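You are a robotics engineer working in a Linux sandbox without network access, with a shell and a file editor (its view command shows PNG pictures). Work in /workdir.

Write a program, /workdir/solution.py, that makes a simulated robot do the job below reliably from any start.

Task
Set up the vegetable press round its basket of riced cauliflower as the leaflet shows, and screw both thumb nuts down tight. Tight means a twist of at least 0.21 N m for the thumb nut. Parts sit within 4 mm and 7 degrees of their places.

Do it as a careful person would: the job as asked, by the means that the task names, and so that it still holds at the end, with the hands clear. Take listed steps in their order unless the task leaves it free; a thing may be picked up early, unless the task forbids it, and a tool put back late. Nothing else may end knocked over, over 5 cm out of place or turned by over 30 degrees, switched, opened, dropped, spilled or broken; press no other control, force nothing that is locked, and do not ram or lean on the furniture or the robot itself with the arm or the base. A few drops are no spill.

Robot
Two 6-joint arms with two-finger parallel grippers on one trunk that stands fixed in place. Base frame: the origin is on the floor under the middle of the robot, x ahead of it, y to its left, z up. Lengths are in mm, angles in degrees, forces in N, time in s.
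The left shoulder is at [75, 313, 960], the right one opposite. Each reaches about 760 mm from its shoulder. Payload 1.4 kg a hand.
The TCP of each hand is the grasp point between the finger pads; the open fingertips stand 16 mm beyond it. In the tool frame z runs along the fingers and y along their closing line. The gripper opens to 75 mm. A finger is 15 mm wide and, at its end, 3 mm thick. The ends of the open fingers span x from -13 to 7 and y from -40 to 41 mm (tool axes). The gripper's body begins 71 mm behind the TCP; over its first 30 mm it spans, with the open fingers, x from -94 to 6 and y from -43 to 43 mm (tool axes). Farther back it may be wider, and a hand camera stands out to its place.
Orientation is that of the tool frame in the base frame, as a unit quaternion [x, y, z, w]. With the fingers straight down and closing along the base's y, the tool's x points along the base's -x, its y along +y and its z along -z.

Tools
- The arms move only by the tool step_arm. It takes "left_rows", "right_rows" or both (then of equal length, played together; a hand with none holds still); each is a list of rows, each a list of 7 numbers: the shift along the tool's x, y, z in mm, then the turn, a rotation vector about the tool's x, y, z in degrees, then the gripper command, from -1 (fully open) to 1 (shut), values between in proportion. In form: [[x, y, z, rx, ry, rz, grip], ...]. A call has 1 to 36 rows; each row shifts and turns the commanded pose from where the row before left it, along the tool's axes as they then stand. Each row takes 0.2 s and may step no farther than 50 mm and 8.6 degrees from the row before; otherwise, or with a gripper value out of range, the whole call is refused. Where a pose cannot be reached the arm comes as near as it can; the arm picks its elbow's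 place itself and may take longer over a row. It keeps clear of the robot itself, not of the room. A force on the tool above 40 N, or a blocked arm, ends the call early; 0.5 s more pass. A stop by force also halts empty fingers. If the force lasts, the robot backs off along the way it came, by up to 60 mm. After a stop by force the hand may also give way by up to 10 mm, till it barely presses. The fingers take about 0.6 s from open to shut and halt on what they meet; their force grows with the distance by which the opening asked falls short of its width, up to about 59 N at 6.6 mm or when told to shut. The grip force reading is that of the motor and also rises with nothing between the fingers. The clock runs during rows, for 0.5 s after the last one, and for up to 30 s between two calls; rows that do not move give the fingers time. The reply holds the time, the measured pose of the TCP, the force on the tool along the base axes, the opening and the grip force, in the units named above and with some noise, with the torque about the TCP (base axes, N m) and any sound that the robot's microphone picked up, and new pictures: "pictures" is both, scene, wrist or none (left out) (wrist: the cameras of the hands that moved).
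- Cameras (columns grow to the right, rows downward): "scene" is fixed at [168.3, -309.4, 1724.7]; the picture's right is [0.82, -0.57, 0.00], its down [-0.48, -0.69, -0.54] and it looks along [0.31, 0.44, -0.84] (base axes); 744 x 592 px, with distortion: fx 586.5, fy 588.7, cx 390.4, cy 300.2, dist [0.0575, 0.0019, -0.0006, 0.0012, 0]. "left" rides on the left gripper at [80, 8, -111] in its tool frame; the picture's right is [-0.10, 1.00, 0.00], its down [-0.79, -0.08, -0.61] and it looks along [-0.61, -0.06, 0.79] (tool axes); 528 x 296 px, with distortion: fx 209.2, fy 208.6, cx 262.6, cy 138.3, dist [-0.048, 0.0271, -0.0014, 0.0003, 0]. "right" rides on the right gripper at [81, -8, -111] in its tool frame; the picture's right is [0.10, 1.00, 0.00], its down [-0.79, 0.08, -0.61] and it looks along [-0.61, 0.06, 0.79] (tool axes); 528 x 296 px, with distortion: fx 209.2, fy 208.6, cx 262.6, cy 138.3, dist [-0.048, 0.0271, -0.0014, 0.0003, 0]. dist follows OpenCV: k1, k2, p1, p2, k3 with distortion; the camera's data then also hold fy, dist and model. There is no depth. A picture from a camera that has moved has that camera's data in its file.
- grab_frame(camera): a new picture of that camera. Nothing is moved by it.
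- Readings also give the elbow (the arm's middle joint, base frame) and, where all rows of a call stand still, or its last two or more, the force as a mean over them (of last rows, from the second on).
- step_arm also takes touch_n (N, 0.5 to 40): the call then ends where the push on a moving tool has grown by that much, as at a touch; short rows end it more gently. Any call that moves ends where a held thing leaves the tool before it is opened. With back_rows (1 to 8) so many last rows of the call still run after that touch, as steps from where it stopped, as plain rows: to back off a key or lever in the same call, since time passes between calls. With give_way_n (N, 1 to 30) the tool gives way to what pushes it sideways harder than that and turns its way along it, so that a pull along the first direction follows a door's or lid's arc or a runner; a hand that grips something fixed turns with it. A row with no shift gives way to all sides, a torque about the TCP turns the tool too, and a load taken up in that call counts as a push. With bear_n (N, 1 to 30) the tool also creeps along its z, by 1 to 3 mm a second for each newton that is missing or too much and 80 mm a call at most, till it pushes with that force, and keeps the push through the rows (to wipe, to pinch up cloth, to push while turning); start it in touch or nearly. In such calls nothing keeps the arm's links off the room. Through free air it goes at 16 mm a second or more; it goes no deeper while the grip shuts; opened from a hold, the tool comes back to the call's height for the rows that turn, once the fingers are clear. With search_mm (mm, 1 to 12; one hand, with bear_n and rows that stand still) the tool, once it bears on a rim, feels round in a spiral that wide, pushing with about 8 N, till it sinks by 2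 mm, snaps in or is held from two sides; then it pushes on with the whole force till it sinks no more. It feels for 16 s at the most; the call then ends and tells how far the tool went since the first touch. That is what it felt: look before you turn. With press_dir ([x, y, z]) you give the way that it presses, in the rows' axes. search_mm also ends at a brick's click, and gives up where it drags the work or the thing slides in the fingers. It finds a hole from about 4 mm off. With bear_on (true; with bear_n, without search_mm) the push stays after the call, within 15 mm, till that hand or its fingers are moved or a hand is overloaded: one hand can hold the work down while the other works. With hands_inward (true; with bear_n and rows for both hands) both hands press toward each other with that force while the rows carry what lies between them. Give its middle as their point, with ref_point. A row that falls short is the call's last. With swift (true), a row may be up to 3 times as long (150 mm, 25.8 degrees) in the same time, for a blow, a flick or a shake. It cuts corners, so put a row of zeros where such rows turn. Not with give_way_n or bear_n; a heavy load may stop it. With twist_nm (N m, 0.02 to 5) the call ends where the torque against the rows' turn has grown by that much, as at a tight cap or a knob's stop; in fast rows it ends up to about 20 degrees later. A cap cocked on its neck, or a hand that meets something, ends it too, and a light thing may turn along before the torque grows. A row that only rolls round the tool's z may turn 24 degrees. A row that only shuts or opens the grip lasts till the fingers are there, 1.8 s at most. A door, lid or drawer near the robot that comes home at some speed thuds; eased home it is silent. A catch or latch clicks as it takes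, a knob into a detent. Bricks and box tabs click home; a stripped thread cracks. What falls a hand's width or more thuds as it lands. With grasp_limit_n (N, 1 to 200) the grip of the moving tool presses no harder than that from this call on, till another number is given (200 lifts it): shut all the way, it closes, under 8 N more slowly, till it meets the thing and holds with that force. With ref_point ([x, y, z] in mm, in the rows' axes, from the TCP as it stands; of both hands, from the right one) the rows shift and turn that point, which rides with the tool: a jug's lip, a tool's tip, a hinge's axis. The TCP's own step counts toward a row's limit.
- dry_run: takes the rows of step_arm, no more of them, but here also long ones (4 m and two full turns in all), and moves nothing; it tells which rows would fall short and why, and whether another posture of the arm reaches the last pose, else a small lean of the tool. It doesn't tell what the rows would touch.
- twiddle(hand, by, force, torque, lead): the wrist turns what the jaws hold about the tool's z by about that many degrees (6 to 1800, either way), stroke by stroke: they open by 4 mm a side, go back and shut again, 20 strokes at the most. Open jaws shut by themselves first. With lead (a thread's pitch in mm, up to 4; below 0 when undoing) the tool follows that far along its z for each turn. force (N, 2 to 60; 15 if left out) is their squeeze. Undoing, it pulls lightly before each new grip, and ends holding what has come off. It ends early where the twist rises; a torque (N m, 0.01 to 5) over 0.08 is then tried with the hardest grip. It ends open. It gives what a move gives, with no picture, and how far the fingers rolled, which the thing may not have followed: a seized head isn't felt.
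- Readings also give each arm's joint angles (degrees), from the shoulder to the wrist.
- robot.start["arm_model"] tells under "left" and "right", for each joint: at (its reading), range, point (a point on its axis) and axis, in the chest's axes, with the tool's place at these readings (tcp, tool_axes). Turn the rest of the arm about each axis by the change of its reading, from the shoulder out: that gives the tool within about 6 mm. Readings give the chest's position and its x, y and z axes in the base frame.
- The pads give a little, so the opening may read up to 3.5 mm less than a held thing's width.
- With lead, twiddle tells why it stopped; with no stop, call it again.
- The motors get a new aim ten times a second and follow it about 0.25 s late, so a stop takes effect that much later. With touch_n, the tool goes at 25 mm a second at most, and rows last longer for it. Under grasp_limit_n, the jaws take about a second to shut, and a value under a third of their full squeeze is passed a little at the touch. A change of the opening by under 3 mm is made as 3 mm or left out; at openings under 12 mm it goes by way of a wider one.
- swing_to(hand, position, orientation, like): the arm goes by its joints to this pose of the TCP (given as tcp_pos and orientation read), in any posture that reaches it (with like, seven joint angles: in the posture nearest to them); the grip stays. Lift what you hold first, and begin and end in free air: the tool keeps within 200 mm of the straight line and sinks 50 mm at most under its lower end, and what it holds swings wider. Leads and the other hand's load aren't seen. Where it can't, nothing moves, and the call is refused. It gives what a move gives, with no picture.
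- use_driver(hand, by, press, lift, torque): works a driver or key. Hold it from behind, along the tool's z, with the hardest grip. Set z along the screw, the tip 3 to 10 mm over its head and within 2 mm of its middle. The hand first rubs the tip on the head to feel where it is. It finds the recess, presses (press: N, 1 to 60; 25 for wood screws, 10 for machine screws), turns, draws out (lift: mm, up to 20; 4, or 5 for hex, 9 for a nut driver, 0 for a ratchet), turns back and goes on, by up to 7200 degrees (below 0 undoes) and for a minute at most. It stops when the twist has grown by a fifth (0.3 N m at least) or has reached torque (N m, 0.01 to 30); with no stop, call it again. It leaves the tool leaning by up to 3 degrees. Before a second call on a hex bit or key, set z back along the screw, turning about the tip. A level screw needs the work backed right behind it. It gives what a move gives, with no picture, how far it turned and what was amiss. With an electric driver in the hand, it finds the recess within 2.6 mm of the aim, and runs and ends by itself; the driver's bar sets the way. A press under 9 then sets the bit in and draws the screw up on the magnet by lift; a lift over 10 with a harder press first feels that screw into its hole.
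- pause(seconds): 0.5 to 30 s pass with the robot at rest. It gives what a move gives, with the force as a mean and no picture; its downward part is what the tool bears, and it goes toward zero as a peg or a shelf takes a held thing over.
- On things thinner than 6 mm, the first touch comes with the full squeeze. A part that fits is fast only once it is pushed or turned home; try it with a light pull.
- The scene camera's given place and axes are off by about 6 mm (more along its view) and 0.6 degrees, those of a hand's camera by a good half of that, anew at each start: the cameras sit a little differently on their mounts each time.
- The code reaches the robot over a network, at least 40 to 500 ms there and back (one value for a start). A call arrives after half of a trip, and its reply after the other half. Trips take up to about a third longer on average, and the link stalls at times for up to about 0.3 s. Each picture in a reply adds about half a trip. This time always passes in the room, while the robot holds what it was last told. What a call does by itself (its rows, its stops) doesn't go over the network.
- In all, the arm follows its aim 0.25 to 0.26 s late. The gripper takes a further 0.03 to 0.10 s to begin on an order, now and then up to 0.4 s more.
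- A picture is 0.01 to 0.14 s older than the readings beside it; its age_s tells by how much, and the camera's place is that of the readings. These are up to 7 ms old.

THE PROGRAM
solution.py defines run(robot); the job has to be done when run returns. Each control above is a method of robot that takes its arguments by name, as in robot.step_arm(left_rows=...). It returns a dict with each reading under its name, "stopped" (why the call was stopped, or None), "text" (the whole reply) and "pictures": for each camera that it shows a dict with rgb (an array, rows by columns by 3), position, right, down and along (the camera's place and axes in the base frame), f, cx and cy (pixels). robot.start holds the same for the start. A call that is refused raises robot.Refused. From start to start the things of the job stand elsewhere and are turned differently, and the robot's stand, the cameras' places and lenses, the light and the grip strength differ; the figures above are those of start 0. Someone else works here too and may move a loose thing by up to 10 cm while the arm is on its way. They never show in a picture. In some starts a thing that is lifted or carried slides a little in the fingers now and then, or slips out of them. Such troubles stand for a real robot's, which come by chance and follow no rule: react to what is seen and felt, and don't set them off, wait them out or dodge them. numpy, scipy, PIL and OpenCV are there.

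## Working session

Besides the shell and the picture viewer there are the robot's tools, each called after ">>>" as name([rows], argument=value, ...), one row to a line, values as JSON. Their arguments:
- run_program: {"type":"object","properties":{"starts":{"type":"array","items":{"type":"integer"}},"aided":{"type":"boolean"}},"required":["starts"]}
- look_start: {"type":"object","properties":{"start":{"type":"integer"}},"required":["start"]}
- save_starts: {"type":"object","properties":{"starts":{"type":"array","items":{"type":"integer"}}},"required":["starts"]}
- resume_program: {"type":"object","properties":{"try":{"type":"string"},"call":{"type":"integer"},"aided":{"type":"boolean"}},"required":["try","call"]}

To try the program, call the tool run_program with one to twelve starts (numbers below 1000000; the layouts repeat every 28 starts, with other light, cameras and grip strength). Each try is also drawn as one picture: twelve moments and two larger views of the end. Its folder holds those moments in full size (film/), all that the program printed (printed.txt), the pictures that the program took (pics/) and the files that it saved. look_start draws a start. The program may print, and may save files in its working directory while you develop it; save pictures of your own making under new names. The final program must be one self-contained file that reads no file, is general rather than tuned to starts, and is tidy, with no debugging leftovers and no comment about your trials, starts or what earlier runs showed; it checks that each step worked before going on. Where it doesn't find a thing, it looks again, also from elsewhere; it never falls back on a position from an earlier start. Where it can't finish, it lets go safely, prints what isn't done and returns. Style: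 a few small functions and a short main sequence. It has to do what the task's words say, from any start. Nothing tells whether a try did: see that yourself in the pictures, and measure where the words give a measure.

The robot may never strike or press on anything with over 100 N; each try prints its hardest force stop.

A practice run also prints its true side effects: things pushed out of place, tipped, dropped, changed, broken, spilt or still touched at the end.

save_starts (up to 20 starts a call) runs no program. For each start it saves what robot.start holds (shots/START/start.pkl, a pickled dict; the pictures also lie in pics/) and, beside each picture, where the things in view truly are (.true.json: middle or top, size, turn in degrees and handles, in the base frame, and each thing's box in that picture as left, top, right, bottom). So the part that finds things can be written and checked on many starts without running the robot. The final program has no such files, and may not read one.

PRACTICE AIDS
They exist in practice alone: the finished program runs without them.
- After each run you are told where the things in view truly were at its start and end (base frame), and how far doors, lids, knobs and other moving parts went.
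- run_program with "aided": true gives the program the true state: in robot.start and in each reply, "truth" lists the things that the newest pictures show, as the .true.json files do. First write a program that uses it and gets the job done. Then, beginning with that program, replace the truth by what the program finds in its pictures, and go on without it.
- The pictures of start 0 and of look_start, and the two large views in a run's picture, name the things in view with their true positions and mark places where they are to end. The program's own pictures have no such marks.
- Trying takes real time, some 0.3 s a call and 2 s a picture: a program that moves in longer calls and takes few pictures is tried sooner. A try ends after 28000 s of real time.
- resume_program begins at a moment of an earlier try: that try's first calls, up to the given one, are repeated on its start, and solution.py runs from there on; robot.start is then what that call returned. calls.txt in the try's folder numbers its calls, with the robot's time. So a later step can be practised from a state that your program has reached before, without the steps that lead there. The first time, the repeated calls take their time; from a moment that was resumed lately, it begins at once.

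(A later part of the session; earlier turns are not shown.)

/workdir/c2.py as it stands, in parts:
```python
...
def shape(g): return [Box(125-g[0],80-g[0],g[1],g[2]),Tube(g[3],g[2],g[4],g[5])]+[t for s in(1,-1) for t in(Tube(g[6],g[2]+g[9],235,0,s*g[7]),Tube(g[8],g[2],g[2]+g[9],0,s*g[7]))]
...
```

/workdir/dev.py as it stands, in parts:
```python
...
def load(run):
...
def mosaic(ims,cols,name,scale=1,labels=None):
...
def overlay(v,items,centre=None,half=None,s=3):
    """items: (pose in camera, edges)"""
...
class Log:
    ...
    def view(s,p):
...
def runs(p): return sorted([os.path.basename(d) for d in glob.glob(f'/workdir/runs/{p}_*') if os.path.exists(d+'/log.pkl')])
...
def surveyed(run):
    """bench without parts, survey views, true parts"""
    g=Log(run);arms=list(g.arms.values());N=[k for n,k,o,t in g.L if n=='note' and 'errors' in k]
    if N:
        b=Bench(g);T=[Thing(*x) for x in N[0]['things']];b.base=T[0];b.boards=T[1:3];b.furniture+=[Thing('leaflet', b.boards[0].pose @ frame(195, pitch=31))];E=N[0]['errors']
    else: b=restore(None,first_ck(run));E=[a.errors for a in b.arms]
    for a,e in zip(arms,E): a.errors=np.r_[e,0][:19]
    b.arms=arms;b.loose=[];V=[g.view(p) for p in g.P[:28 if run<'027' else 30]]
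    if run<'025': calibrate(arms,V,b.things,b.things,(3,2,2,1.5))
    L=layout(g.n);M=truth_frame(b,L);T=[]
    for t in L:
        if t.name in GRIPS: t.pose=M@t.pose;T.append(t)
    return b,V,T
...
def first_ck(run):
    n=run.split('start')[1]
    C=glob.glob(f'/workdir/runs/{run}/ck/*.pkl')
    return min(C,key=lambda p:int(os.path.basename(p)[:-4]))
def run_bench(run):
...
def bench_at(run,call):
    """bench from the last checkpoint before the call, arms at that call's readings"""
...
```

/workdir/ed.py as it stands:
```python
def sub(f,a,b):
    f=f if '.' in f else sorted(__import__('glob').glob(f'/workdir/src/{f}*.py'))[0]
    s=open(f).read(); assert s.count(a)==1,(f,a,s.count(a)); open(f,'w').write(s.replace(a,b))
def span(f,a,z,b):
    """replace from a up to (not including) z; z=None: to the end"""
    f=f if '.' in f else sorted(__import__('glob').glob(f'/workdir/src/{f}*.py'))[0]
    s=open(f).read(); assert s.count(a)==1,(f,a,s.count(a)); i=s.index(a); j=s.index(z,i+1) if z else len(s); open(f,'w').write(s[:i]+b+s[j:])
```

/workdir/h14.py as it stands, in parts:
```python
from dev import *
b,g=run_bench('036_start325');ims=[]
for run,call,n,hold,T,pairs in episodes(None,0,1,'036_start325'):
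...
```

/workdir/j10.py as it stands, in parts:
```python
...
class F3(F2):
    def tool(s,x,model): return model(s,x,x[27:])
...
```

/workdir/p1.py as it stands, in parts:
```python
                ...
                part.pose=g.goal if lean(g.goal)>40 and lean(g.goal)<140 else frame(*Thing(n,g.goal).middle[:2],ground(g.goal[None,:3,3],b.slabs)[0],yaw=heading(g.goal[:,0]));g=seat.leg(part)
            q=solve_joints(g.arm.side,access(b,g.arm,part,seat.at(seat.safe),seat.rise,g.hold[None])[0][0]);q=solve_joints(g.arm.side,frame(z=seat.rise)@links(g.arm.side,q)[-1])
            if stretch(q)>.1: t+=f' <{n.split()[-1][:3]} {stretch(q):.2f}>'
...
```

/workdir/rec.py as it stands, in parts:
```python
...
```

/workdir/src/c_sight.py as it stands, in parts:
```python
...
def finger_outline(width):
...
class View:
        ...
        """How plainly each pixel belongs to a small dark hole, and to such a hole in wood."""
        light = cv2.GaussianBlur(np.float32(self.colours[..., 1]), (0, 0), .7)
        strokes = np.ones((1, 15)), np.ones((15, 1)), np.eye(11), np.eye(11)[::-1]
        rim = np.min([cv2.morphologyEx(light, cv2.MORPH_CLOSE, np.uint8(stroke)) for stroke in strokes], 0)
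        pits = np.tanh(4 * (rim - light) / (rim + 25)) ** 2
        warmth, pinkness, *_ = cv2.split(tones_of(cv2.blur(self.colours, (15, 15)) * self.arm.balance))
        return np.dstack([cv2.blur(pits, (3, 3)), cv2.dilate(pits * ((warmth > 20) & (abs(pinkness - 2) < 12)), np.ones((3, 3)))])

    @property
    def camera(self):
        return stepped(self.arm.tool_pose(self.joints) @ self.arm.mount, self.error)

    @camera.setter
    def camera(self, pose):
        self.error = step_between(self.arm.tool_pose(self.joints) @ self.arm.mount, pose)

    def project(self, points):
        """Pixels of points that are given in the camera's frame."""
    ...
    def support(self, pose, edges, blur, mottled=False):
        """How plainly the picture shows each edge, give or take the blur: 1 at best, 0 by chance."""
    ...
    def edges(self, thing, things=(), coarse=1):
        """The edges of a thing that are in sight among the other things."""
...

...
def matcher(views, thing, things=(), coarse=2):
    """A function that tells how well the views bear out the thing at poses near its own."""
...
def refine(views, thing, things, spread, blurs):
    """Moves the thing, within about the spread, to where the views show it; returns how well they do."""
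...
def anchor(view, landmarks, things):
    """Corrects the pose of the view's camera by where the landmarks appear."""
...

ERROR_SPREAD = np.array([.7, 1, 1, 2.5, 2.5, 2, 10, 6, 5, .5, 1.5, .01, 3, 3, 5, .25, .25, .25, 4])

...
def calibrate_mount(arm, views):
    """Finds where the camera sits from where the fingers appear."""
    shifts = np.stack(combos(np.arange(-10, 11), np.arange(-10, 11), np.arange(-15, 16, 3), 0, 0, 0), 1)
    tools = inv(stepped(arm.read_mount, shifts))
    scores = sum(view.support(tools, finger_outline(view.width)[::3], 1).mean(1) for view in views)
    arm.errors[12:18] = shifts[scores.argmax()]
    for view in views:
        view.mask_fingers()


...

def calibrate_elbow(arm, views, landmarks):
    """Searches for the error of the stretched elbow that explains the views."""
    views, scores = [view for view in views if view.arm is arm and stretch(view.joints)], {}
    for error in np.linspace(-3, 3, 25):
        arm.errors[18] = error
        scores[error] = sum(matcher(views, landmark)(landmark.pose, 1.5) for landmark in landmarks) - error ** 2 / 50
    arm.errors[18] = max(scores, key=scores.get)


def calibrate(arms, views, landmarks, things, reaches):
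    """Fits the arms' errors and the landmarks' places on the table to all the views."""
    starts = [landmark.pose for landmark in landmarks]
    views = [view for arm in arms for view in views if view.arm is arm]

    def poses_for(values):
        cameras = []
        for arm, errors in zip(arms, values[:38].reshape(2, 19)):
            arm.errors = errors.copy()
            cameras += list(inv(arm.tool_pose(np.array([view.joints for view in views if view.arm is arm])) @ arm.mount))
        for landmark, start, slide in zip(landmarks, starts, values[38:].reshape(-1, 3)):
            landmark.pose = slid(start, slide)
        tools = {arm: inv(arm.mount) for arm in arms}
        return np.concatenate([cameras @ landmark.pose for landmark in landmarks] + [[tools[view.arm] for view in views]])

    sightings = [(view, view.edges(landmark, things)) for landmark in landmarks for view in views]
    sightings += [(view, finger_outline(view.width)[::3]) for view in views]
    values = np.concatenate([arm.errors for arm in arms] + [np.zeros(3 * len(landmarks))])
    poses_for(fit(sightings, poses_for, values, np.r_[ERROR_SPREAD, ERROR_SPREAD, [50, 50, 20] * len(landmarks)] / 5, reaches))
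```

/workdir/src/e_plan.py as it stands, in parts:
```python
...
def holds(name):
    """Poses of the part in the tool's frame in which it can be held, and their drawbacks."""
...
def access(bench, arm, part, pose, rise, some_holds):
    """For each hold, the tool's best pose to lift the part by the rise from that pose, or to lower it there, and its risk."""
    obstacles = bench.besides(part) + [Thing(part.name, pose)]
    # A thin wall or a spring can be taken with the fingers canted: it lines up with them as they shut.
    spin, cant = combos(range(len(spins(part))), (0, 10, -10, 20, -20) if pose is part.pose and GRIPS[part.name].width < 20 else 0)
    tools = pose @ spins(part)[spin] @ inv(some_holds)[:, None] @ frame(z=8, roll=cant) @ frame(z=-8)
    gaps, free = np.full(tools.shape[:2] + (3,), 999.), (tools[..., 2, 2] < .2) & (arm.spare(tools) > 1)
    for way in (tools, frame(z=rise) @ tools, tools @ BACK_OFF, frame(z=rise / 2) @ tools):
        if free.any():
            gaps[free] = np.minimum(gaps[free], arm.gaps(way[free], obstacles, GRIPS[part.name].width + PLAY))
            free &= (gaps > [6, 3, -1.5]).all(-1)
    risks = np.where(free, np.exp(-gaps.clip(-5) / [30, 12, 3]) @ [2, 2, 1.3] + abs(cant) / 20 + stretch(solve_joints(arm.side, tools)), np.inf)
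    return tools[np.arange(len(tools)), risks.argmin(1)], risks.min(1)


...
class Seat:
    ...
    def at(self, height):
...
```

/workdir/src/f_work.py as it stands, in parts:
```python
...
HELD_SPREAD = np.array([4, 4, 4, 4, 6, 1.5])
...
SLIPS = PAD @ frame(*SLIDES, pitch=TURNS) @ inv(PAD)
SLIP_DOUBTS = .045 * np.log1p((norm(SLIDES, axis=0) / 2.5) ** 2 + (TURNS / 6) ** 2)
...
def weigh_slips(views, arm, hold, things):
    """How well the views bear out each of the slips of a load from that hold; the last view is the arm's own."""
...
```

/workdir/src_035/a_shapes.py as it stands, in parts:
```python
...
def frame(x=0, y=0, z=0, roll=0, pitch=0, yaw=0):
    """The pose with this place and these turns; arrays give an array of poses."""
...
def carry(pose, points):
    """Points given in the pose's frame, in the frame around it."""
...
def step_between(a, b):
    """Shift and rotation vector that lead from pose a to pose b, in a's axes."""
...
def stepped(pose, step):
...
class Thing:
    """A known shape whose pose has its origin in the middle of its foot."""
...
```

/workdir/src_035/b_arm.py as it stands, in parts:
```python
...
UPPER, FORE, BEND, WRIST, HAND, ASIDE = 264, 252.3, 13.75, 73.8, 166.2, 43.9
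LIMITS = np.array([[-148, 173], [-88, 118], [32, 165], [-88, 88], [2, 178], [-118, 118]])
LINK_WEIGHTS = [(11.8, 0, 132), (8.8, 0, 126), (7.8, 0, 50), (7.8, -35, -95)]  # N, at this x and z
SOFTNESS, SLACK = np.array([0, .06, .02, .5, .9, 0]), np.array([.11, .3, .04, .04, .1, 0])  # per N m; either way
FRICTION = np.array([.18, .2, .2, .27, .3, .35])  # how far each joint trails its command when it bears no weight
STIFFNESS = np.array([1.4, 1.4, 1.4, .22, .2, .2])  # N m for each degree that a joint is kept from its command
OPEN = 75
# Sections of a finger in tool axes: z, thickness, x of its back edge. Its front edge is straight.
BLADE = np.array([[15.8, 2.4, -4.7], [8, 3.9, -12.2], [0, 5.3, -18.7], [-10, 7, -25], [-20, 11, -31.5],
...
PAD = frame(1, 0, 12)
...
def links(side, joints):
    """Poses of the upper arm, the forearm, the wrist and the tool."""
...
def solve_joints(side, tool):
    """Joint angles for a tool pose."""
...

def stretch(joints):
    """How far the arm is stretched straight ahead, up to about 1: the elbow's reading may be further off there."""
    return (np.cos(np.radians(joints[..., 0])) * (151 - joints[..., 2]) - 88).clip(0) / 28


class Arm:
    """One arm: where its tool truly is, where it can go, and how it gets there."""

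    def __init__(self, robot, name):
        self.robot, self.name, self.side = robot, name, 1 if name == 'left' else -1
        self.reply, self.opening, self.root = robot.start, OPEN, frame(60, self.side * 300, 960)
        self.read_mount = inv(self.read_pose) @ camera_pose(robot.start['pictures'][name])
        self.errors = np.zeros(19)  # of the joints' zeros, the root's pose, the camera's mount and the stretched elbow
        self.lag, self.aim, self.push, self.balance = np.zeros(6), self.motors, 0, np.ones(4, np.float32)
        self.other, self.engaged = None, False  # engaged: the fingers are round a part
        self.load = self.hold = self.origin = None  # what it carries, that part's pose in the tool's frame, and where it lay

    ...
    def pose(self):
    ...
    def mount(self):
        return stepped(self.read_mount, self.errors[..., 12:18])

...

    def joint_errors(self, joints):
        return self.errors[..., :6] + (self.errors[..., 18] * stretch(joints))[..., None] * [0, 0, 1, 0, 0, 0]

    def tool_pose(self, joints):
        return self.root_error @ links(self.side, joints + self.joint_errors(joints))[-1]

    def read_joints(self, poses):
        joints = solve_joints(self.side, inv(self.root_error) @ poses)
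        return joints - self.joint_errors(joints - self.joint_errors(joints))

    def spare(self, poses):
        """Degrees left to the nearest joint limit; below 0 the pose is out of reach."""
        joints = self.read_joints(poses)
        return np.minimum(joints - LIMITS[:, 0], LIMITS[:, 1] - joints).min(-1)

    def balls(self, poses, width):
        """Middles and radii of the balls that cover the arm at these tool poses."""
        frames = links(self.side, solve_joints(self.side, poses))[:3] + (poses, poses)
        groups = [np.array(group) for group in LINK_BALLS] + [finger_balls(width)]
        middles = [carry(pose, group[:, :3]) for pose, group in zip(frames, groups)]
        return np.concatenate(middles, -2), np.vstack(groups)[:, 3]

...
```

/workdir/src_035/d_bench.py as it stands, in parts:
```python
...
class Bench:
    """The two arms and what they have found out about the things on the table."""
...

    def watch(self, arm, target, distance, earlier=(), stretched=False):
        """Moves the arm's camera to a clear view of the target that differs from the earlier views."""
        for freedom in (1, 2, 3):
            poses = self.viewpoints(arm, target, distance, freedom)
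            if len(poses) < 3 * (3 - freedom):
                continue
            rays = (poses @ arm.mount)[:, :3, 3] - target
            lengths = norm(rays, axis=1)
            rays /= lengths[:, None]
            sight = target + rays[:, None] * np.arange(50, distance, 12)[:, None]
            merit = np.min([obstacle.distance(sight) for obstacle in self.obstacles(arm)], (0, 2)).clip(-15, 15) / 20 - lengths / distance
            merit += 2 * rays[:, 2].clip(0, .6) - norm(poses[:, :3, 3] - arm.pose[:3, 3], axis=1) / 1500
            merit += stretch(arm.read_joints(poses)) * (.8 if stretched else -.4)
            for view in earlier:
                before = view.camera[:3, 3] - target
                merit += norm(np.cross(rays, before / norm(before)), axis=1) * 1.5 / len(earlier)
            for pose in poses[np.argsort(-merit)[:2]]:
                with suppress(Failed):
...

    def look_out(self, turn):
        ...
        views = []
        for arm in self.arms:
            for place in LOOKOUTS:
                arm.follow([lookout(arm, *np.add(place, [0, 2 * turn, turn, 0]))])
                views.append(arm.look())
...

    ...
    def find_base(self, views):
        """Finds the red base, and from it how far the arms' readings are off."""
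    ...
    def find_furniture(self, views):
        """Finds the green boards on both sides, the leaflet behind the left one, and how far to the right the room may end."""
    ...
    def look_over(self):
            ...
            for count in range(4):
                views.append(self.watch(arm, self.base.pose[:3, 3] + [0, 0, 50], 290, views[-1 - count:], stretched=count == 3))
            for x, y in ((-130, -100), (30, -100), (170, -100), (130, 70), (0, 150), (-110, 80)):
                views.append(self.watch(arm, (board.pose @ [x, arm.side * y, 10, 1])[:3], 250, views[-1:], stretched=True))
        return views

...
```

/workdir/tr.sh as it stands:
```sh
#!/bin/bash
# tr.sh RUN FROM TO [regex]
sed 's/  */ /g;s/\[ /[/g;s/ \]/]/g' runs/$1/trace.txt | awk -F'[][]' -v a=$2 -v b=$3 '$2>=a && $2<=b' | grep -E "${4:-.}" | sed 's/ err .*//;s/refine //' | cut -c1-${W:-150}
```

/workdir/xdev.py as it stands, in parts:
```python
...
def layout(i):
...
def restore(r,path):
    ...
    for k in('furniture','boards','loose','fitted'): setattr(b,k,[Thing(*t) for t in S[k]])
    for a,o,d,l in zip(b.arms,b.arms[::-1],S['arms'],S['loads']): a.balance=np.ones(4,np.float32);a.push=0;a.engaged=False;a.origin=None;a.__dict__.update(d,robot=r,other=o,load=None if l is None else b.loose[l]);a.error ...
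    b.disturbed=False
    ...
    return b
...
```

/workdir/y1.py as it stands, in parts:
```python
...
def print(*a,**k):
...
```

```bash
cd /workdir && python3 - <<'E'
from ed import *
span('b','def stretch(joints)','class Arm','')
sub('b','np.array([0, .06, .02, .5, .9, 0])','np.array([0, .05, 0, .5, .8, 0])')
sub('b',"OPEN = 75\n","""# The readings make up for the wrist's errors by a step of the whole arm about its root: this much, and this much per degree.
USUAL_STEP, WRIST_STEPS = [.5, 0, -1, 0, -1.15, 0], np.array([[4.1, 0, -.6, 0, 0, 0], [0, -1.4, 0, -.05, 0, -.24], [0, .6, 0, 0, 0, 0]])
OPEN = 75
""")
sub('b',"np.zeros(19)  # of the joints' zeros, the root's pose, the camera's mount and the stretched elbow","np.zeros(18)  # of the joints' zeros, the root's pose and the camera's mount")
span('b','    @property\n    def root_error','    def balls','''    def joint_errors(self, joints):
        """How far each joint stands from its reading; its share in the arm's step about the root is 8.6 degrees at the most."""
        step = (USUAL_STEP + self.errors[..., 3:6] @ WRIST_STEPS) * np.tile([1, self.side], 3) + self.errors[..., 6:12]
        shares = 100 * (solve_joints(self.side, stepped(self.root, step / 100) @ inv(self.root) @ links(self.side, joints)[-1]) - joints)
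        return self.errors[..., :6] + shares / (abs(shares).max(-1, keepdims=True) / 8.6).clip(1)

    def tool_pose(self, joints):
        return links(self.side, joints + self.joint_errors(joints))[-1]

    def read_joints(self, poses, rounds=6):
        joints = true = solve_joints(self.side, poses)
        for _ in range(rounds):
            joints = true - self.joint_errors(joints.clip(*LIMITS.T + [[-3], [3]]))
        return joints

    def spare(self, poses):
        """Degrees left to the nearest joint limit; below 0 the pose is out of reach."""
        joints = self.read_joints(poses, 1)
        return np.minimum(joints - LIMITS[:, 0], LIMITS[:, 1] - joints).min(-1)

''')
sub('b','self.errors[..., 12:18]','self.errors[..., 12:]')
sub('b','[2, 178]','[8, 172]')
sub('c_si','arm.errors[12:18]','arm.errors[12:]')
sub('c_si','[.7, 1, 1, 2.5, 2.5, 2, 10, 6, 5, .5, 1.5, .01, 3, 3, 5, .25, .25, .25, 4]','[.4, .6, .6, 2.5, 2.5, 2.5, 2.5, 2.5, 2, .3, .6, .01, 3, 3, 5, .25, .25, .25]')
span('c_si','def calibrate_elbow','def calibrate(','')
sub('c_si','values[:38].reshape(2, 19)','values[:36].reshape(2, -1)')
sub('c_si','values[38:]','values[36:]')
sub('d',', earlier=(), stretched=False)',', earlier=())')
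sub('d',"            merit += stretch(arm.read_joints(poses)) * (.8 if stretched else -.4)\n","")
sub('d',', stretched=count == 3)',')')
sub('d',', stretched=True)',')')
sub('d',"""        for arm in self.arms:
            calibrate_elbow(arm, views, self.slabs)
""","")
sub('e',' + stretch(solve_joints(arm.side, tools))','')
sub('xdev.py',';a.errors=np.r_[a.errors,0][:19]',";a.errors=np.r_[a.errors,0][:19] if path.split('runs/')[-1]<'037' else a.errors")
sub('dev.py',"    for a,e in zip(arms,E): a.errors=np.r_[e,0][:19]","    for a,e in zip(arms,E): a.errors=np.r_[e,0][:19] if run<'037' else e")
open('dev.py','a').write('''def stretch(joints): return (np.cos(np.radians(joints[..., 0])) * (151 - joints[..., 2]) - 88).clip(0) / 28
_je=Arm.joint_errors
def _old(s,q):
    if s.errors.shape[-1]==18: return _je(s,q)
    return solve_joints(s.side,stepped(s.root,s.errors[6:12])@inv(s.root)@links(s.side,q+s.errors[:6]+(s.errors[18]*stretch(q))[...,None]*[0,0,1,0,0,0])[-1])-q
Arm.joint_errors=_old
''')
span('p1.py',"            q=solve_joints(g.arm.side,access","            s+=t;","")
E
cat > j13.py <<'E'
"""survey calibration replay: against the truth, and on the later views"""
from dev import *
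os.makedirs('lab/cal',exist_ok=True)
def later(g,b):
    r=[]
    for p in g.P[30::2]:
        v=g.view(p);S=[(t,v.edges(t,b.slabs)) for t in b.slabs];n=sum(len(e) for _,e in S)
        if n>60: r.append(sum(v.support(inv(v.camera)@t.pose,e,1).sum() for t,e in S if len(e))/n)
    return np.array([np.mean(r),np.percentile(r,10)])*100
for run in sum([runs(p) for p in sys.argv[2:]],[])[int(sys.argv[1])::2]:
    if not glob.glob(f'runs/{run}/ck'): continue
    old,g=run_bench(run);m0=later(g,old);b=Bench(g);b.arms=old.arms
    for a in b.arms: a.errors=np.zeros(18);a.balance=np.ones(4,np.float32)
    t=time.time();V=[g.view(p) for p in g.P[:10]];b.find_base(V);rough=[a.errors.copy() for a in b.arms];b.find_furniture(V);V+=[g.view(p) for p in g.P[10:30]]
    calibrate(b.arms,V,b.slabs,b.slabs,(5,4,3,3));calibrate(b.arms,V,b.slabs,b.slabs,(3,2,2,1.5,1.5));t=time.time()-t
    print(run,m0.round(),later(g,b).round(),(b.base.pose-layout(g.n)[0].pose)[:2,3].round(1),'rough',max(abs(a.errors-e)[:6].max() for a,e in zip(b.arms,rough)).round(1),*[a.errors[[0,1,2,6,7,8]].round(1) for a in b.arms],round(t),flush=True)
    pickle.dump(([a.errors for a in b.arms],[(x.name,x.pose) for x in b.slabs+b.furniture]),open(f'lab/cal/{run}.pkl','wb'))
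E
(python3 j13.py 0 033 034 035 036 > /tmp/a.txt 2>&1 & python3 j13.py 1 033 034 035 036 > /tmp/b.txt 2>&1; wait); sort /tmp/a.txt /tmp/b.txt
```

```text
                                                                                                ~~~~^^^^^
                                                                                                ~~~~^^^^^
                                                                         ^^^^^^^^^^^^^^
                                                                         ^^^^^^^^^^^^^^
                            ~~~~~^^^^^^^
                            ~~~~~^^^^^^^
                        ~~~~~~~~~~~~~~~~~~~~^^^^^^^^^^^^^^^^^^^^^
                        ~~~~~~~~~~~~~~~~~~~~^^^^^^^^^^^^^^^^^^^^^
    a=s.arms[p['cam']];a.reply=a.other.reply=p['state'];a.lag[0]=s.lag[p['i']][p['cam']];return View(a,p)
    a=s.arms[p['cam']];a.reply=a.other.reply=p['state'];a.lag[0]=s.lag[p['i']][p['cam']];return View(a,p)
    cv2.fillConvexPoly(self.clear, cv2.convexHull(self.project(carry(inv(self.arm.mount), hull)).astype(np.int32)), 0)
    cv2.fillConvexPoly(self.clear, cv2.convexHull(self.project(carry(inv(self.arm.mount), hull)).astype(np.int32)), 0)
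    old,g=run_bench(run);m0=later(g,old);b=Bench(g);b.arms=old.arms
    old,g=run_bench(run);m0=later(g,old);b=Bench(g);b.arms=old.arms
    return pose @ rigid(Rotation.from_rotvec(step[..., 3:], True).as_matrix(), step[..., :3])
    return pose @ rigid(Rotation.from_rotvec(step[..., 3:], True).as_matrix(), step[..., :3])
    return stepped(self.read_mount, self.errors[..., 12:])
    return stepped(self.read_mount, self.errors[..., 12:])
    self.mask_fingers()
    self.mask_fingers()
    v=g.view(p);S=[(t,v.edges(t,b.slabs)) for t in b.slabs];n=sum(len(e) for _,e in S)
    v=g.view(p);S=[(t,v.edges(t,b.slabs)) for t in b.slabs];n=sum(len(e) for _,e in S)
    ~~~~~~~~~~~~~~~~~^^
    ~~~~~~~~~~~~~~~~~^^
  File "/workdir/dev.py", line 70, in view
  File "/workdir/dev.py", line 70, in view
  File "/workdir/j13.py", line 12, in <module>
  File "/workdir/j13.py", line 12, in <module>
  File "/workdir/j13.py", line 7, in later
  File "/workdir/j13.py", line 7, in later
  File "/workdir/src/a_shapes.py", line 53, in stepped
  File "/workdir/src/a_shapes.py", line 53, in stepped
  File "/workdir/src/b_arm.py", line 121, in mount
  File "/workdir/src/b_arm.py", line 121, in mount
  File "/workdir/src/c_sight.py", line 122, in __init__
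  File "/workdir/src/c_sight.py", line 122, in __init__
  File "/workdir/src/c_sight.py", line 136, in mask_fingers
  File "/workdir/src/c_sight.py", line 136, in mask_fingers
  File "scipy/spatial/transform/_rotation.pyx", line 1280, in scipy.spatial.transform._rotation.Rotation.from_rotvec
  File "scipy/spatial/transform/_rotation.pyx", line 1280, in scipy.spatial.transform._rotation.Rotation.from_rotvec
Traceback (most recent call last):
Traceback (most recent call last):
ValueError: Expected `rot_vec` to have shape (3,) or (N, 3), got (4,)
ValueError: Expected `rot_vec` to have shape (3,) or (N, 3), got (4,)
```

```bash
cd /workdir && sed -i 's/self.errors\[..., 12:\])/self.errors[..., 12:18])/' src/b_arm.py; (python3 j13.py 0 033 034 035 036 > /tmp/a.txt 2>/tmp/e.txt & python3 j13.py 1 033 034 035 036 > /tmp/b.txt 2>/dev/null; wait); tail -5 /tmp/e.txt; sort /tmp/a.txt /tmp/b.txt | sed 's/  */ /g;s/_start/_/;s/\] \[[^]]*\] \([0-9]*\)$/] \1/'
```

```text
033_224 [44. 30.] [50. 34.] [1.5 0.6] rough 0.5 [-0.1 0. -0.2 0.6 0.1 -0.2] 9
033_236 [43. 30.] [48. 31.] [0.2 0.2] rough 0.7 [ 0. -0. 0.2 -0.8 0.4 0.1] 9
033_241 [46. 29.] [58. 39.] [0.1 0.5] rough 0.5 [-0. -0.4 0.2 -0.7 -0.3 0. ] 9
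033_244 [48. 34.] [51. 39.] [ 0.1 -0.4] rough 0.8 [ 0.1 0. 0.1 0.5 -0.3 -0.1] 8
033_247 [44. 31.] [49. 35.] [-0. -1.1] rough 0.4 [-0. -0. -0. -1. -1.2 -0.1] 9
033_249 [45. 20.] [48. 33.] [-1. 0.] rough 0.2 [-0.1 0.1 0.3 -1.9 0.5 0.1] 9
033_251 [66. 64.] [66. 63.] [-0.1 -1.4] rough 0.4 [ 0.1 -0.2 0.1 -0.1 -0.6 -0.4] 9
033_274 [46. 29.] [48. 32.] [-0.3 0.2] rough 0.6 [-0.1 0.2 0.1 -0.3 -0.9 -0.1] 9
034_281 [42. 30.] [46. 34.] [ 0.1 -1. ] rough 0.6 [-0.1 -0.2 -0.1 -0.3 -1.2 -0.4] 9
034_283 [49. 34.] [53. 36.] [0.1 0.4] rough 0.6 [ 0. 0. 0.1 -0.4 0. -0.3] 9
034_285 [42. 28.] [46. 31.] [-0.3 0.6] rough 0.6 [-0.1 -0.4 0.4 -0.5 -0.5 -0.5] 9
034_286 [43. 26.] [45. 27.] [-0.8 -1.4] rough 0.9 [-0. -0. 0.4 -0.4 -0.8 -0.1] 9
034_288 [49. 35.] [52. 38.] [ 0.8 -0.1] rough 0.5 [ 0.1 -0.1 0. -0.3 0.2 0.9] 9
034_290 [48. 29.] [51. 33.] [ 1.1 -0.4] rough 0.4 [ 0.1 0. -0.1 -0.2 -0.2 0.4] 9
034_294 [53. 35.] [59. 43.] [-0.5 -0.3] rough 0.6 [-0. -0.3 0.1 -0.5 -1.2 0.1] 9
034_298 [45. 27.] [48. 30.] [0.1 0.1] rough 0.4 [-0.2 0.2 0.3 0.2 -0.4 -0.5] 9
035_282 [42. 21.] [45. 24.] [1.5 0.5] rough 0.3 [-0.1 -0.1 -0.2 0.5 -0.4 0.1] 9
035_284 [48. 34.] [53. 39.] [-0.3 -0.1] rough 0.6 [ 0.1 -0.4 0.1 -0.9 0. 0.5] 9
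035_291 [41. 26.] [45. 29.] [ 1.4 -0.2] rough 0.7 [-0.1 0.1 0.1 1. -0.8 0.3] 8
035_295 [45. 28.] [50. 36.] [-0.4 -0.8] rough 0.7 [-0.1 0.1 0.2 -1.4 -1.1 -0.6] 8
035_297 [39. 27.] [46. 33.] [0.2 1.2] rough 0.4 [ 0.1 -0.4 -0.2 -0.8 1.4 -0.7] 8
035_301 [44. 31.] [50. 35.] [-0.2 0.5] rough 0.4 [-0. 0.3 0.2 0.3 0.4 1.2] 9
035_305 [43. 30.] [46. 33.] [-0.7 -0. ] rough 0.3 [ 0.1 -0.1 0.4 -0.6 -0. -0.7] 8
035_306 [46. 33.] [49. 35.] [1.2 0.3] rough 0.4 [-0.1 0.3 -0.1 -0.3 -0.8 0.2] 9
035_318 [45. 34.] [49. 37.] [ 0.8 -0.6] rough 0.4 [ 0.1 -0. -0.1 -0.3 0.1 0.3] 8
036_289 [43. 29.] [46. 31.] [ 1.3 -1.3] rough 0.6 [-0.1 -0. -0. -0.8 -1.7 -0.4] 9
036_296 [44. 35.] [49. 37.] [-0.3 -0.8] rough 0.6 [-0. -0.3 -0.3 0. -1.9 -0.4] 8
036_304 [42. 27.] [47. 29.] [ 0.8 -0.9] rough 0.5 [-0. 0.1 0. -0.2 -0.8 0.3] 9
036_307 [41. 29.] [45. 32.] [ 0.8 -1. ] rough 0.4 [ 0.1 -0.3 0.1 -0. -0.6 -0. ] 8
036_313 [41. 28.] [45. 30.] [0.4 0.8] rough 0.5 [-0.1 -0.3 0.2 -0.5 -0.9 -0.1] 8
036_319 [43. 28.] [48. 33.] [ 0.4 -0.4] rough 0.9 [ 0. 0. 0.1 -0.3 -0.5 1.1] 8
036_322 [50. 33.] [59. 38.] [-0.5 -0.6] rough 0.6 [ 0.1 -0.3 0. -0.5 -0.1 0.2] 9
036_325 [39. 24.] [46. 31.] [-0.2 1.5] rough 0.5 [ 0. -0.4 0.1 -1. 1.4 -0.3] 8
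```

```bash
cd /workdir && cat >> dev.py <<'E'
def new_bench(run,call):
    """bench at that call with the recalibrated arms; views by call number"""
    b=bench_at(run,call);g=Log(run);C=np.cumsum([x[0]!='note' for x in g.L])-1;at={C[p['i']]:p for p in g.P}
    if run<'037':
        E,T=pickle.load(open(f'/workdir/lab/cal/{run}.pkl','rb'));T=[Thing(*x) for x in T];W=T[0].pose@inv(b.base.pose);b.base,b.boards,b.furniture=T[0],T[1:3],T[3:]
        for t in b.loose+b.fitted: t.pose=W@t.pose
        for a,e in zip(b.arms,E): a.errors=e
    for a,o in zip(g.arms.values(),b.arms): a.errors,a.balance=o.errors,o.balance
    return b,lambda a,z=None:g.view(at[a]) if z is None else [g.view(at[c]) for c in range(a,z+1) if c in at]
E
cat > h15.py <<'E'
from dev import *
b,view=new_bench('036_start325',549);V=view(546,695);ims=[];H,_=holds('collar');hold=H[27];T=b.slabs+b.fitted
for own,o in zip(V[::2],V[1::2]):
    a=own.arm;a.load=p=Thing('collar',frame())
    for v in (own,o): anchor(v,[b.base],T)
    s=weigh_slips([o,own],a,hold,T)-SLIP_DOUBTS;slip=SLIPS.reshape(-1,4,4)[s.argmax()];tool=own.camera@inv(a.mount);p.pose=tool@slip@hold
    refine([o,own],p,T,HELD_SPREAD*p.size/70,(3,3,2,2,1,1,1));print(step_between(PAD,slip@PAD).round(),[matcher([v],p,T)(p.pose,1).round(2) for v in (o,own)])
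    for v in (o,own):
        q=carry(inv(v.camera),(p.pose[:3,3]-[0,0,10])[None]);half=int(30*209/q[0,2]);ims.append(overlay(v,[(inv(v.camera)@p.pose,v.edges(p,T,2)),(inv(v.camera)@T[0].pose,v.edges(T[0],T+[p])),(inv(v.camera)@tool,finger_outline(own.width))],v.project(q)[0],half,100/half))
mosaic(ims[0::2]+ims[1::2],len(ims)//2,'a')
E
python3 h15.py
```

```text
[-2.  0.  6.  0.  3.  0.] [np.float64(0.27), np.float64(0.3)]
[-1.  0.  6.  0. 12.  0.] [np.float64(0.3), np.float64(0.31)]
[-4.  0.  7.  0. -3.  0.] [np.float64(0.14), np.float64(0.24)]
[-3.  0.  7.  0.  0.  0.] [np.float64(0.2), np.float64(0.32)]
[-1.  0.  4.  0.  3.  0.] [np.float64(0.29), np.float64(0.28)]
[-1.  0.  3.  0.  3.  0.] [np.float64(0.19), np.float64(0.29)]
[-3.  0.  6.  0.  0.  0.] [np.float64(0.2), np.float64(0.26)]
[-1.  0.  5.  0.  9.  0.] [np.float64(0.29), np.float64(0.33)]
[-3.  0.  6.  0.  3.  0.] [np.float64(0.27), np.float64(0.29)]
```

View /workdir/v/a.png

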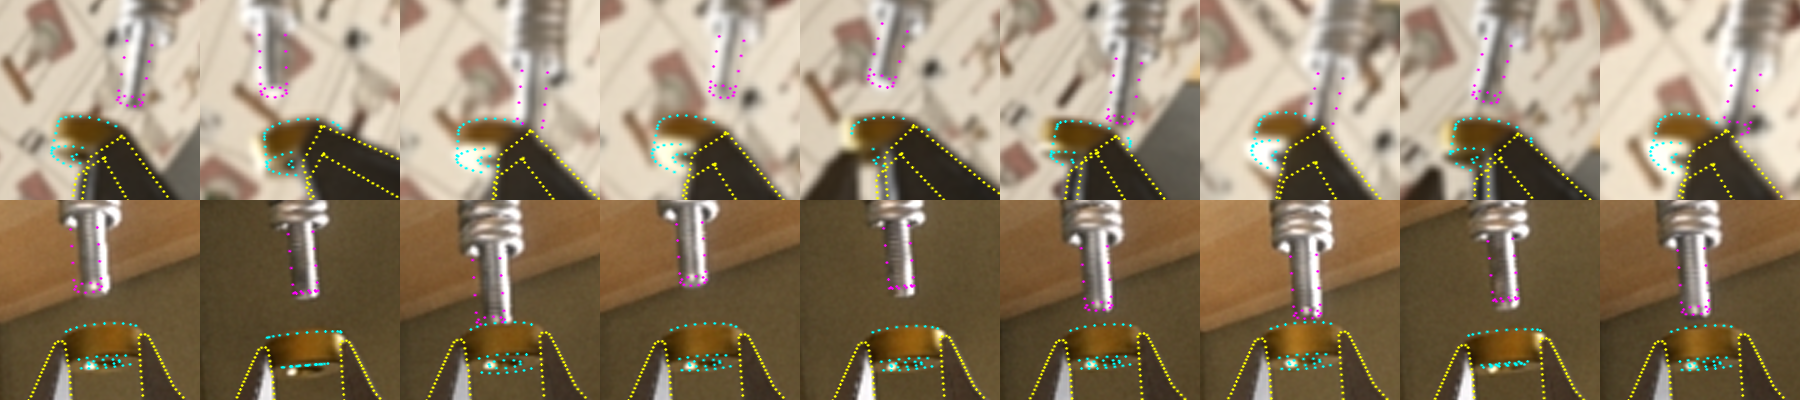

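```bash
cd /workdir && ./tr.sh 036_start322 0 100 spring; W=100 ./tr.sh 036_start322 480 900 'spot|Trying|take |==' | head -50; W=110 ./tr.sh 036_start322 345 365;  W=110 ./tr.sh 036_start307 370 392;  W=110 ./tr.sh 036_start319 290 322
```

```text
[63] spot spring 30 13886 0.53 [578. 337. 766.] 1
[63] spot spring 30 13886 0.46 [538. -20. 767.] 4
[72] spot spring 2 2500 0.7 [579. 337. 766.] 2
[77] spot spring 2 2500 0.63 [538. -21. 766.] 2
[492] spot spring 2 2500 0.52 [548. -53. 758.] 90
[496] spot spring 2 2500 0.53 [548. -53. 757.] 88
[500] spot spring 2 2500 0.54 [548. -53. 757.] 90
[506] spot spring 3 13886 0.5 [549. -52. 758.] 90
[510] spot spring 2 2500 0.54 [548. -53. 758.] 93
[514] spot spring 2 2500 0.49 [549. -52. 756.] 88
[518] spot spring 2 2500 0.55 [548. -54. 759.] 85
[518] spot spring 3 13803 0.2 [462. 90. 772.] 111
[523] spot spring 2 2500 0.19 [467. 96. 778.] 84
[564] spot spring 20 13886 0.53 [551. -53. 757.] 90
[568] spot spring 2 2500 0.56 [548. -53. 757.] 89
[572] spot spring 2 2500 0.56 [547. -51. 758.] 87
[576] spot spring 2 2500 0.55 [549. -52. 756.] 89
[576] spot spring 20 13804 0.5 [550. -52. 757.] 92
[580] spot spring 2 2500 0.54 [550. -52. 755.] 90
[584] spot spring 2 2500 0.56 [549. -52. 757.] 88
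[588] spot spring 2 2500 0.53 [549. -53. 757.] 88
[588] spot spring 20 13801 0.3 [540. -54. 761.] 105
[592] spot spring 2 2500 0.52 [549. -53. 756.] 89
[596] spot spring 2 2500 0.5 [549. -54. 757.] 92
[600] spot spring 2 2500 0.56 [550. -54. 756.] 89
[600] spot spring 20 13789 0.18 [657. 521. 760.] 6
[605] spot spring 2 2500 0.18 [646. 537. 759.] 4
[605] Trying again: the spring is not to be found.
[609] spot spring 2 2500 0.17 [646. 460. 749.] 89
[615] spot spring 3 13886 0.17 [653. 514. 757.] 2
[619] spot spring 2 2500 0.16 [641. 427. 751.] 96
[619] spot spring 3 13834 0.18 [660. 409. 760.] 13
[623] spot spring 2 2500 0.12 [641. 490. 748.] 89
[664] spot spring 20 13886 0.45 [552. -51. 756.] 91
[668] spot spring 2 2500 0.51 [549. -53. 757.] 86
[672] spot spring 2 2500 0.54 [549. -53. 756.] 89
[676] spot spring 2 2500 0.48 [548. -53. 758.] 91
[676] spot spring 20 13805 0.16 [544. 181. 778.] 92
[681] spot spring 2 2500 0.19 [542. 190. 778.] 91
[681] spot spring 20 13770 0.17 [400. 309. 768.] 17
[685] spot spring 2 2500 0.13 [423. 233. 791.] 27
[685] spot spring 20 13714 0.23 [534. -42. 766.] 4
[690] spot spring 2 2500 0.54 [549. -53. 757.] 90
[694] spot spring 2 2500 0.54 [547. -52. 758.] 90
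[698] spot spring 2 2500 0.55 [549. -53. 756.] 88
[698] Trying again: the spring is not to be found.
[702] spot spring 2 2500 0.52 [547. -52. 757.] 90
[706] spot spring 2 2500 0.56 [548. -54. 757.] 86
[710] spot spring 2 2500 0.54 [547. -51. 758.] 92
[716] spot spring 3 13886 0.47 [549. -52. 757.] 89
[720] spot spring 2 2500 0.53 [549. -53. 756.] 90
[724] spot spring 2 2500 0.56 [548. -53. 758.] 90
[728] spot spring 2 2500 0.5 [547. -52. 757.] 86
[728] spot spring 3 13802 0.24 [557. -45. 755.] 89
[349] sits_at 0.6 [0.62 0.53] d [1.7 -1.1 -0.9] [-0.4 1.4 -0.] lean 1.4
[349] CK 349 pusher block
[349] == cross bar
[354] inspect 0.57 [0.55 0.54] d [3.3 -1.9 -1.4] [-3. -0.3 0.6] lean 4.1
[354] spot cross bar 2 2500 0.53 [442. -303. 756.] 4
[354] inspect 0.57 [0.55 0.55] d [-0. -0.5 0.1] [0.4 -0. 0.4] lean 4.2
[354] Trying again: neither hand can take the cross bar to its place.
[358] inspect 0.61 [0.57 0.6] d [-0.3 0.2 0.1] [0.4 0.1 -0.] lean 4.7
[358] spot cross bar 2 2500 0.59 [441. -304. 756.] 4
[358] inspect 0.61 [0.56 0.6] d [0.8 0.5 0.1] [-0.5 0.1 1.3] lean 4.4
[358] take cross bar right tilt 10 [441. -304. 756.] 4
[361] take 0.58 [0.51 0.56 0.56] d [0.7 1.3 -0.4] [-0.4 -0. 0.2] lean 4.7
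[373] sits_at 0.59 [0.53 0.59] d [0.2 1.1 -1.1] [-0.9 0.3 0.] lean 0.9
[373] CK 373 pusher block
[373] == cross bar
[378] inspect 0.54 [0.61 0.44] d [0.9 1.2 0.1] [-6.6 0.4 0.2] lean 5.9
[378] spot cross bar 2 2500 0.65 [434. -328. 757.] 1
[378] inspect 0.54 [0.53 0.5] d [-0.1 -1. 0.2] [-1.1 0.2 0.2] lean 1.7
[378] take cross bar right tilt 35 [433. -329. 757.] 2
[381] take 0.4 [0.6 0.48 -0.02] d [-0.1 0.6 -0.4] [-1.5 0.1 0.] lean 3.2
[381] Trying again: the cross bar is no longer where it was.
[386] inspect 0.13 [0. 0.24] d [1.8 2.4 -1.8] [-0.2 1. 1.] lean 3.7
[386] spot cross bar 2 2500 0.79 [449. -247. 757.] 0
[386] inspect 0.62 [0.48 0.72] d [-0.4 -0.6 -0.3] [0.5 0.5 0.1] lean 0.5
[386] take cross bar right tilt 35 [449. -248. 757.] 0
[389] take 0.62 [0.48 0.7 0.57] d [0.2 0.1 -0.3] [0.1 0. -0.] lean 0.6
[290] lower set_in 15.1 left -0.1 3 calls [0.3 0.1 -0.1] [438.2 81.7 840.]
[297] sits_at 0.66 [0.59 0.66] d [-1.5 -0.1 -1.2] [-0.9 0.3 -0.] lean 0.9
[297] CK 297 pusher block
[297] == cross bar
[302] inspect 0.58 [0.6 0.5] d [1.1 -0.8 -0.1] [-0.6 0.3 -0.] lean 1.1
[302] spot cross bar 2 2500 0.59 [447. -312. 757.] 0
[302] inspect 0.24 [0.21 0.24] d [2.8 -1.3 1.3] [-0.3 0.7 -1.7] lean 0.9
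[302] take cross bar right tilt 50 [450. -314. 758.] 1
[305] take 0.23 [0.23 0.24 0.18] d [0.9 -0.2 0.9] [-0. 0.6 -0.5] lean 1.4
[309] Trying again: the fingers do not get round the cross bar.
[315] inspect 0.24 [0.23 0.24] d [0.9 1. 5.3] [1. 3.4 1.6] lean 4.6
[315] spot cross bar 2 2500 0.75 [448. -331. 757.] 0
[315] inspect 0.6 [0.59 0.56] d [0.5 -1. -0.6] [-0.7 -0.2 0.4] lean 0.7
[315] take cross bar right tilt 50 [448. -332. 757.] 1
[318] take 0.56 [0.59 0.55 0.43] d [0. 0.4 0.] [0.1 -0.1 -0.] lean 0.6
```

```bash
cd /workdir; ls; wc -l src/*.py main.txt; cat mk.sh; cat y1.py; cat main.txt
```

```text
__pycache__
b0.py
b1.py
b10.py
b2.py
b3.py
b4.py
b5.py
b6.py
b7.py
b8.py
b9.py
c1.py
c10.py
c11.py
c12.py
c13.py
c2.py
c3.py
c4.py
c5.py
c6.py
c7.py
c8.py
c9.py
cam.py
d1.py
d2.py
d3.py
d4.py
d5.py
d6.py
d7.py
dev.py
ed.py
fit0.py
g4.py
g5.py
g6.py
geo.py
geo2.py
geo3.py
h0.py
h1.py
h10.py
h11.py
h12.py
h13.py
h14.py
h15.py
h2.py
h3.py
h4.py
h5.py
h6.py
h7.py
h8.py
h9.py
j1.py
j10.py
j11.py
j12.py
j13.py
j2.py
j3.py
j4.py
j5.py
j6.py
j7.py
j8.py
j9.py
k1.py
k2.py
kin.py
lab
lg.py
m1.py
m2.py
m3.py
main.txt
mk.sh
o0.txt
o1.txt
old_e.txt
p1.py
p2.py
p3.py
p4.py
p5.py
pics
r1.py
rec.py
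runs
s1.py
s2.py
s3.py
s4.py
s5.py
s6.py
s7.py
s8.py
seen
shots
shots.py
solution.py
src
src_035
src_old
start0
sv.py
t0.py
t1.py
t2.py
t3.py
t4.py
t5.py
t6.py
t7.py
t8.py
tab.py
tr.sh
trace.txt
v
w1.py
w10.py
w2.py
w3.py
w4.py
w5.py
w6.py
w7.py
w8.py
w9.py
x1.py
x10.py
x11.py
x12.py
x13.py
x2.py
x3.py
x4.py
x5.py
x6.py
x7.py
x8.py
x9.py
x_common.py
xdev.py
y1.py
  148 src/a_shapes.py
  258 src/b_arm.py
  379 src/c_sight.py
  120 src/c_spot.py
  211 src/d_bench.py
  108 src/e_plan.py
  319 src/f_work.py
   23 main.txt
 1566 total
#!/bin/bash
( echo 'import os; os.environ["OMP_NUM_THREADS"]=os.environ["OPENBLAS_NUM_THREADS"]="1"'; cat src/*.py main.txt rec.py xdev.py "$@" ) > solution.py
# instrumented full run
LIMIT=2200
import sys
_out=open('trace.txt','w');R=None
def T(*a):
    print(f'[{R.calls}]',*a,file=_out,flush=True)
_print=print
def print(*a,**k):
    if 'file' not in k: T(*a);a=(f'[{R.calls}]',)+a
    if 'file' in k or str(a[1])!='CK': _print(*a,**k)
def shot(tag,v,*things):
    R.note(shot=tag,call=v.call,items=[(t.name,inv(v.camera)@t.pose) for t in things])
def wrap(owner,name):
    def deco(g):
        f=getattr(owner,name) if owner else globals()[name]
        h=lambda *a,**k:g(f,*a,**k)
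        setattr(owner,name,h) if owner else globals().__setitem__(name,h)
    return deco
@wrap(Arm,'look')
def _(f,a):
    v=f(a);v.call=len(R.log)-1;return v
@wrap(None,'spot')
def _(f,views,name,places,*a):
    r=f(views,name,places,*a);T('   spot',name,len(views),len(places),round(r[0],2),Thing(name,r[1]).middle.round(),round(lean(r[1])));return r
@wrap(None,'refine')
def _(f,views,part,things,spread,blurs):
    who=sys._getframe(2).f_code.co_name;p=part.pose;m=f(views,part,things,spread,blurs)
    T('   refine',who,round(m,2),np.array([matcher([v],part,things)(part.pose,1) for v in views]),'d',(part.pose-p)[:3,3].round(1),step_between(p,part.pose)[3:].round(1),'lean',round(lean(part.pose),1),*(['err']+[v.error[:3].round(1) for v in views] if views[0].error.any() else []))
    if who!='inspect' or len(blurs)==3:
        for v in views[-1 if who=='take' else 0:]: shot(who,v,part,*([t for t in things if t.name=='base'] if v.error.any() else []))
    return m
@wrap(None,'take')
def _(f,b,a,part,hold,views):
    T(' take',part.name,a.name,'tilt',round((270-np.degrees(np.arctan2(hold[2,0],hold[2,2])))%360-90),part.middle.round(),round(lean(part.pose)));f(b,a,part,hold,views);T('   width',a.width,(a.hold-hold)[:3,3].round(1))
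@wrap(None,'lower')
def _(f,a,tool,step):
    c=R.calls;z=(a.pose-tool)[2,3];r=f(a,tool,step);T('   lower',sys._getframe(2).f_code.co_name,round(z,1),'left',round(r,1),R.calls-c,'calls',(a.pose-tool)[:3,3].round(1),(a.pose@a.hold)[:3,3].round(1));return r
@wrap(None,'stroke')
def _(f,a,way,*x):
    c=len(R.log);r=f(a,way,*x);T('   stroke',a.name,round(180-lean(way[0])),len(r[0])*5,r[1],*[f"{o[a.name+'_wrist_torque'][2]:.2f}" for n,k,o,t in R.log[c:] if o and o[a.name+'_gripper_force']>20]);return r
@wrap(Arm,'play')
def _(f,a,*x,**k):
    try: return f(a,*x,**k)
    finally:
        s=[l for l in a.reply['text'].split('\n') if l and not l.startswith(('left','right','chest','time','pic','stops so'))]
        if s: T('   !',s)
def main(r):
    global R;R=r;b=resumed(r)
    try:
        if not b: b=Bench(r);b.survey();checkpoint(b,'survey');T(*[a.errors.round(1) for a in b.arms])
        for name in STEPS:
            if any(t.name==name for t in b.loose): T('==',name);fit_parts(b,name);checkpoint(b,name)
            if name==LAST: break
        else: tighten_nuts(b)
        print('done')
    except Failed as trouble: print(f'Not done: {trouble}.')
    withdraw(b)
LAST=None


# ---------------------------------------------------------------- the job

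def withdraw(bench):
    """Leaves both hands empty and clear of everything."""
    for finish in (free_hand, Bench.park) if bench.base else ():
        for arm in bench.arms:
            with suppress(Failed):
                finish(bench, arm)


def run(robot):
    bench = Bench(robot)
    try:
        bench.survey()
        for name in STEPS:
            fit_parts(bench, name)
        tighten_nuts(bench)
    except Failed as trouble:
        missing = [name for name in STEPS if sum(part.name == name for part in bench.fitted) <= (name in PAIRED)]
        print(f'Stopped: {trouble}. Not done:', *(f'fitting a {name},' for name in missing), 'tightening the thumb nuts.')
    withdraw(bench)
```

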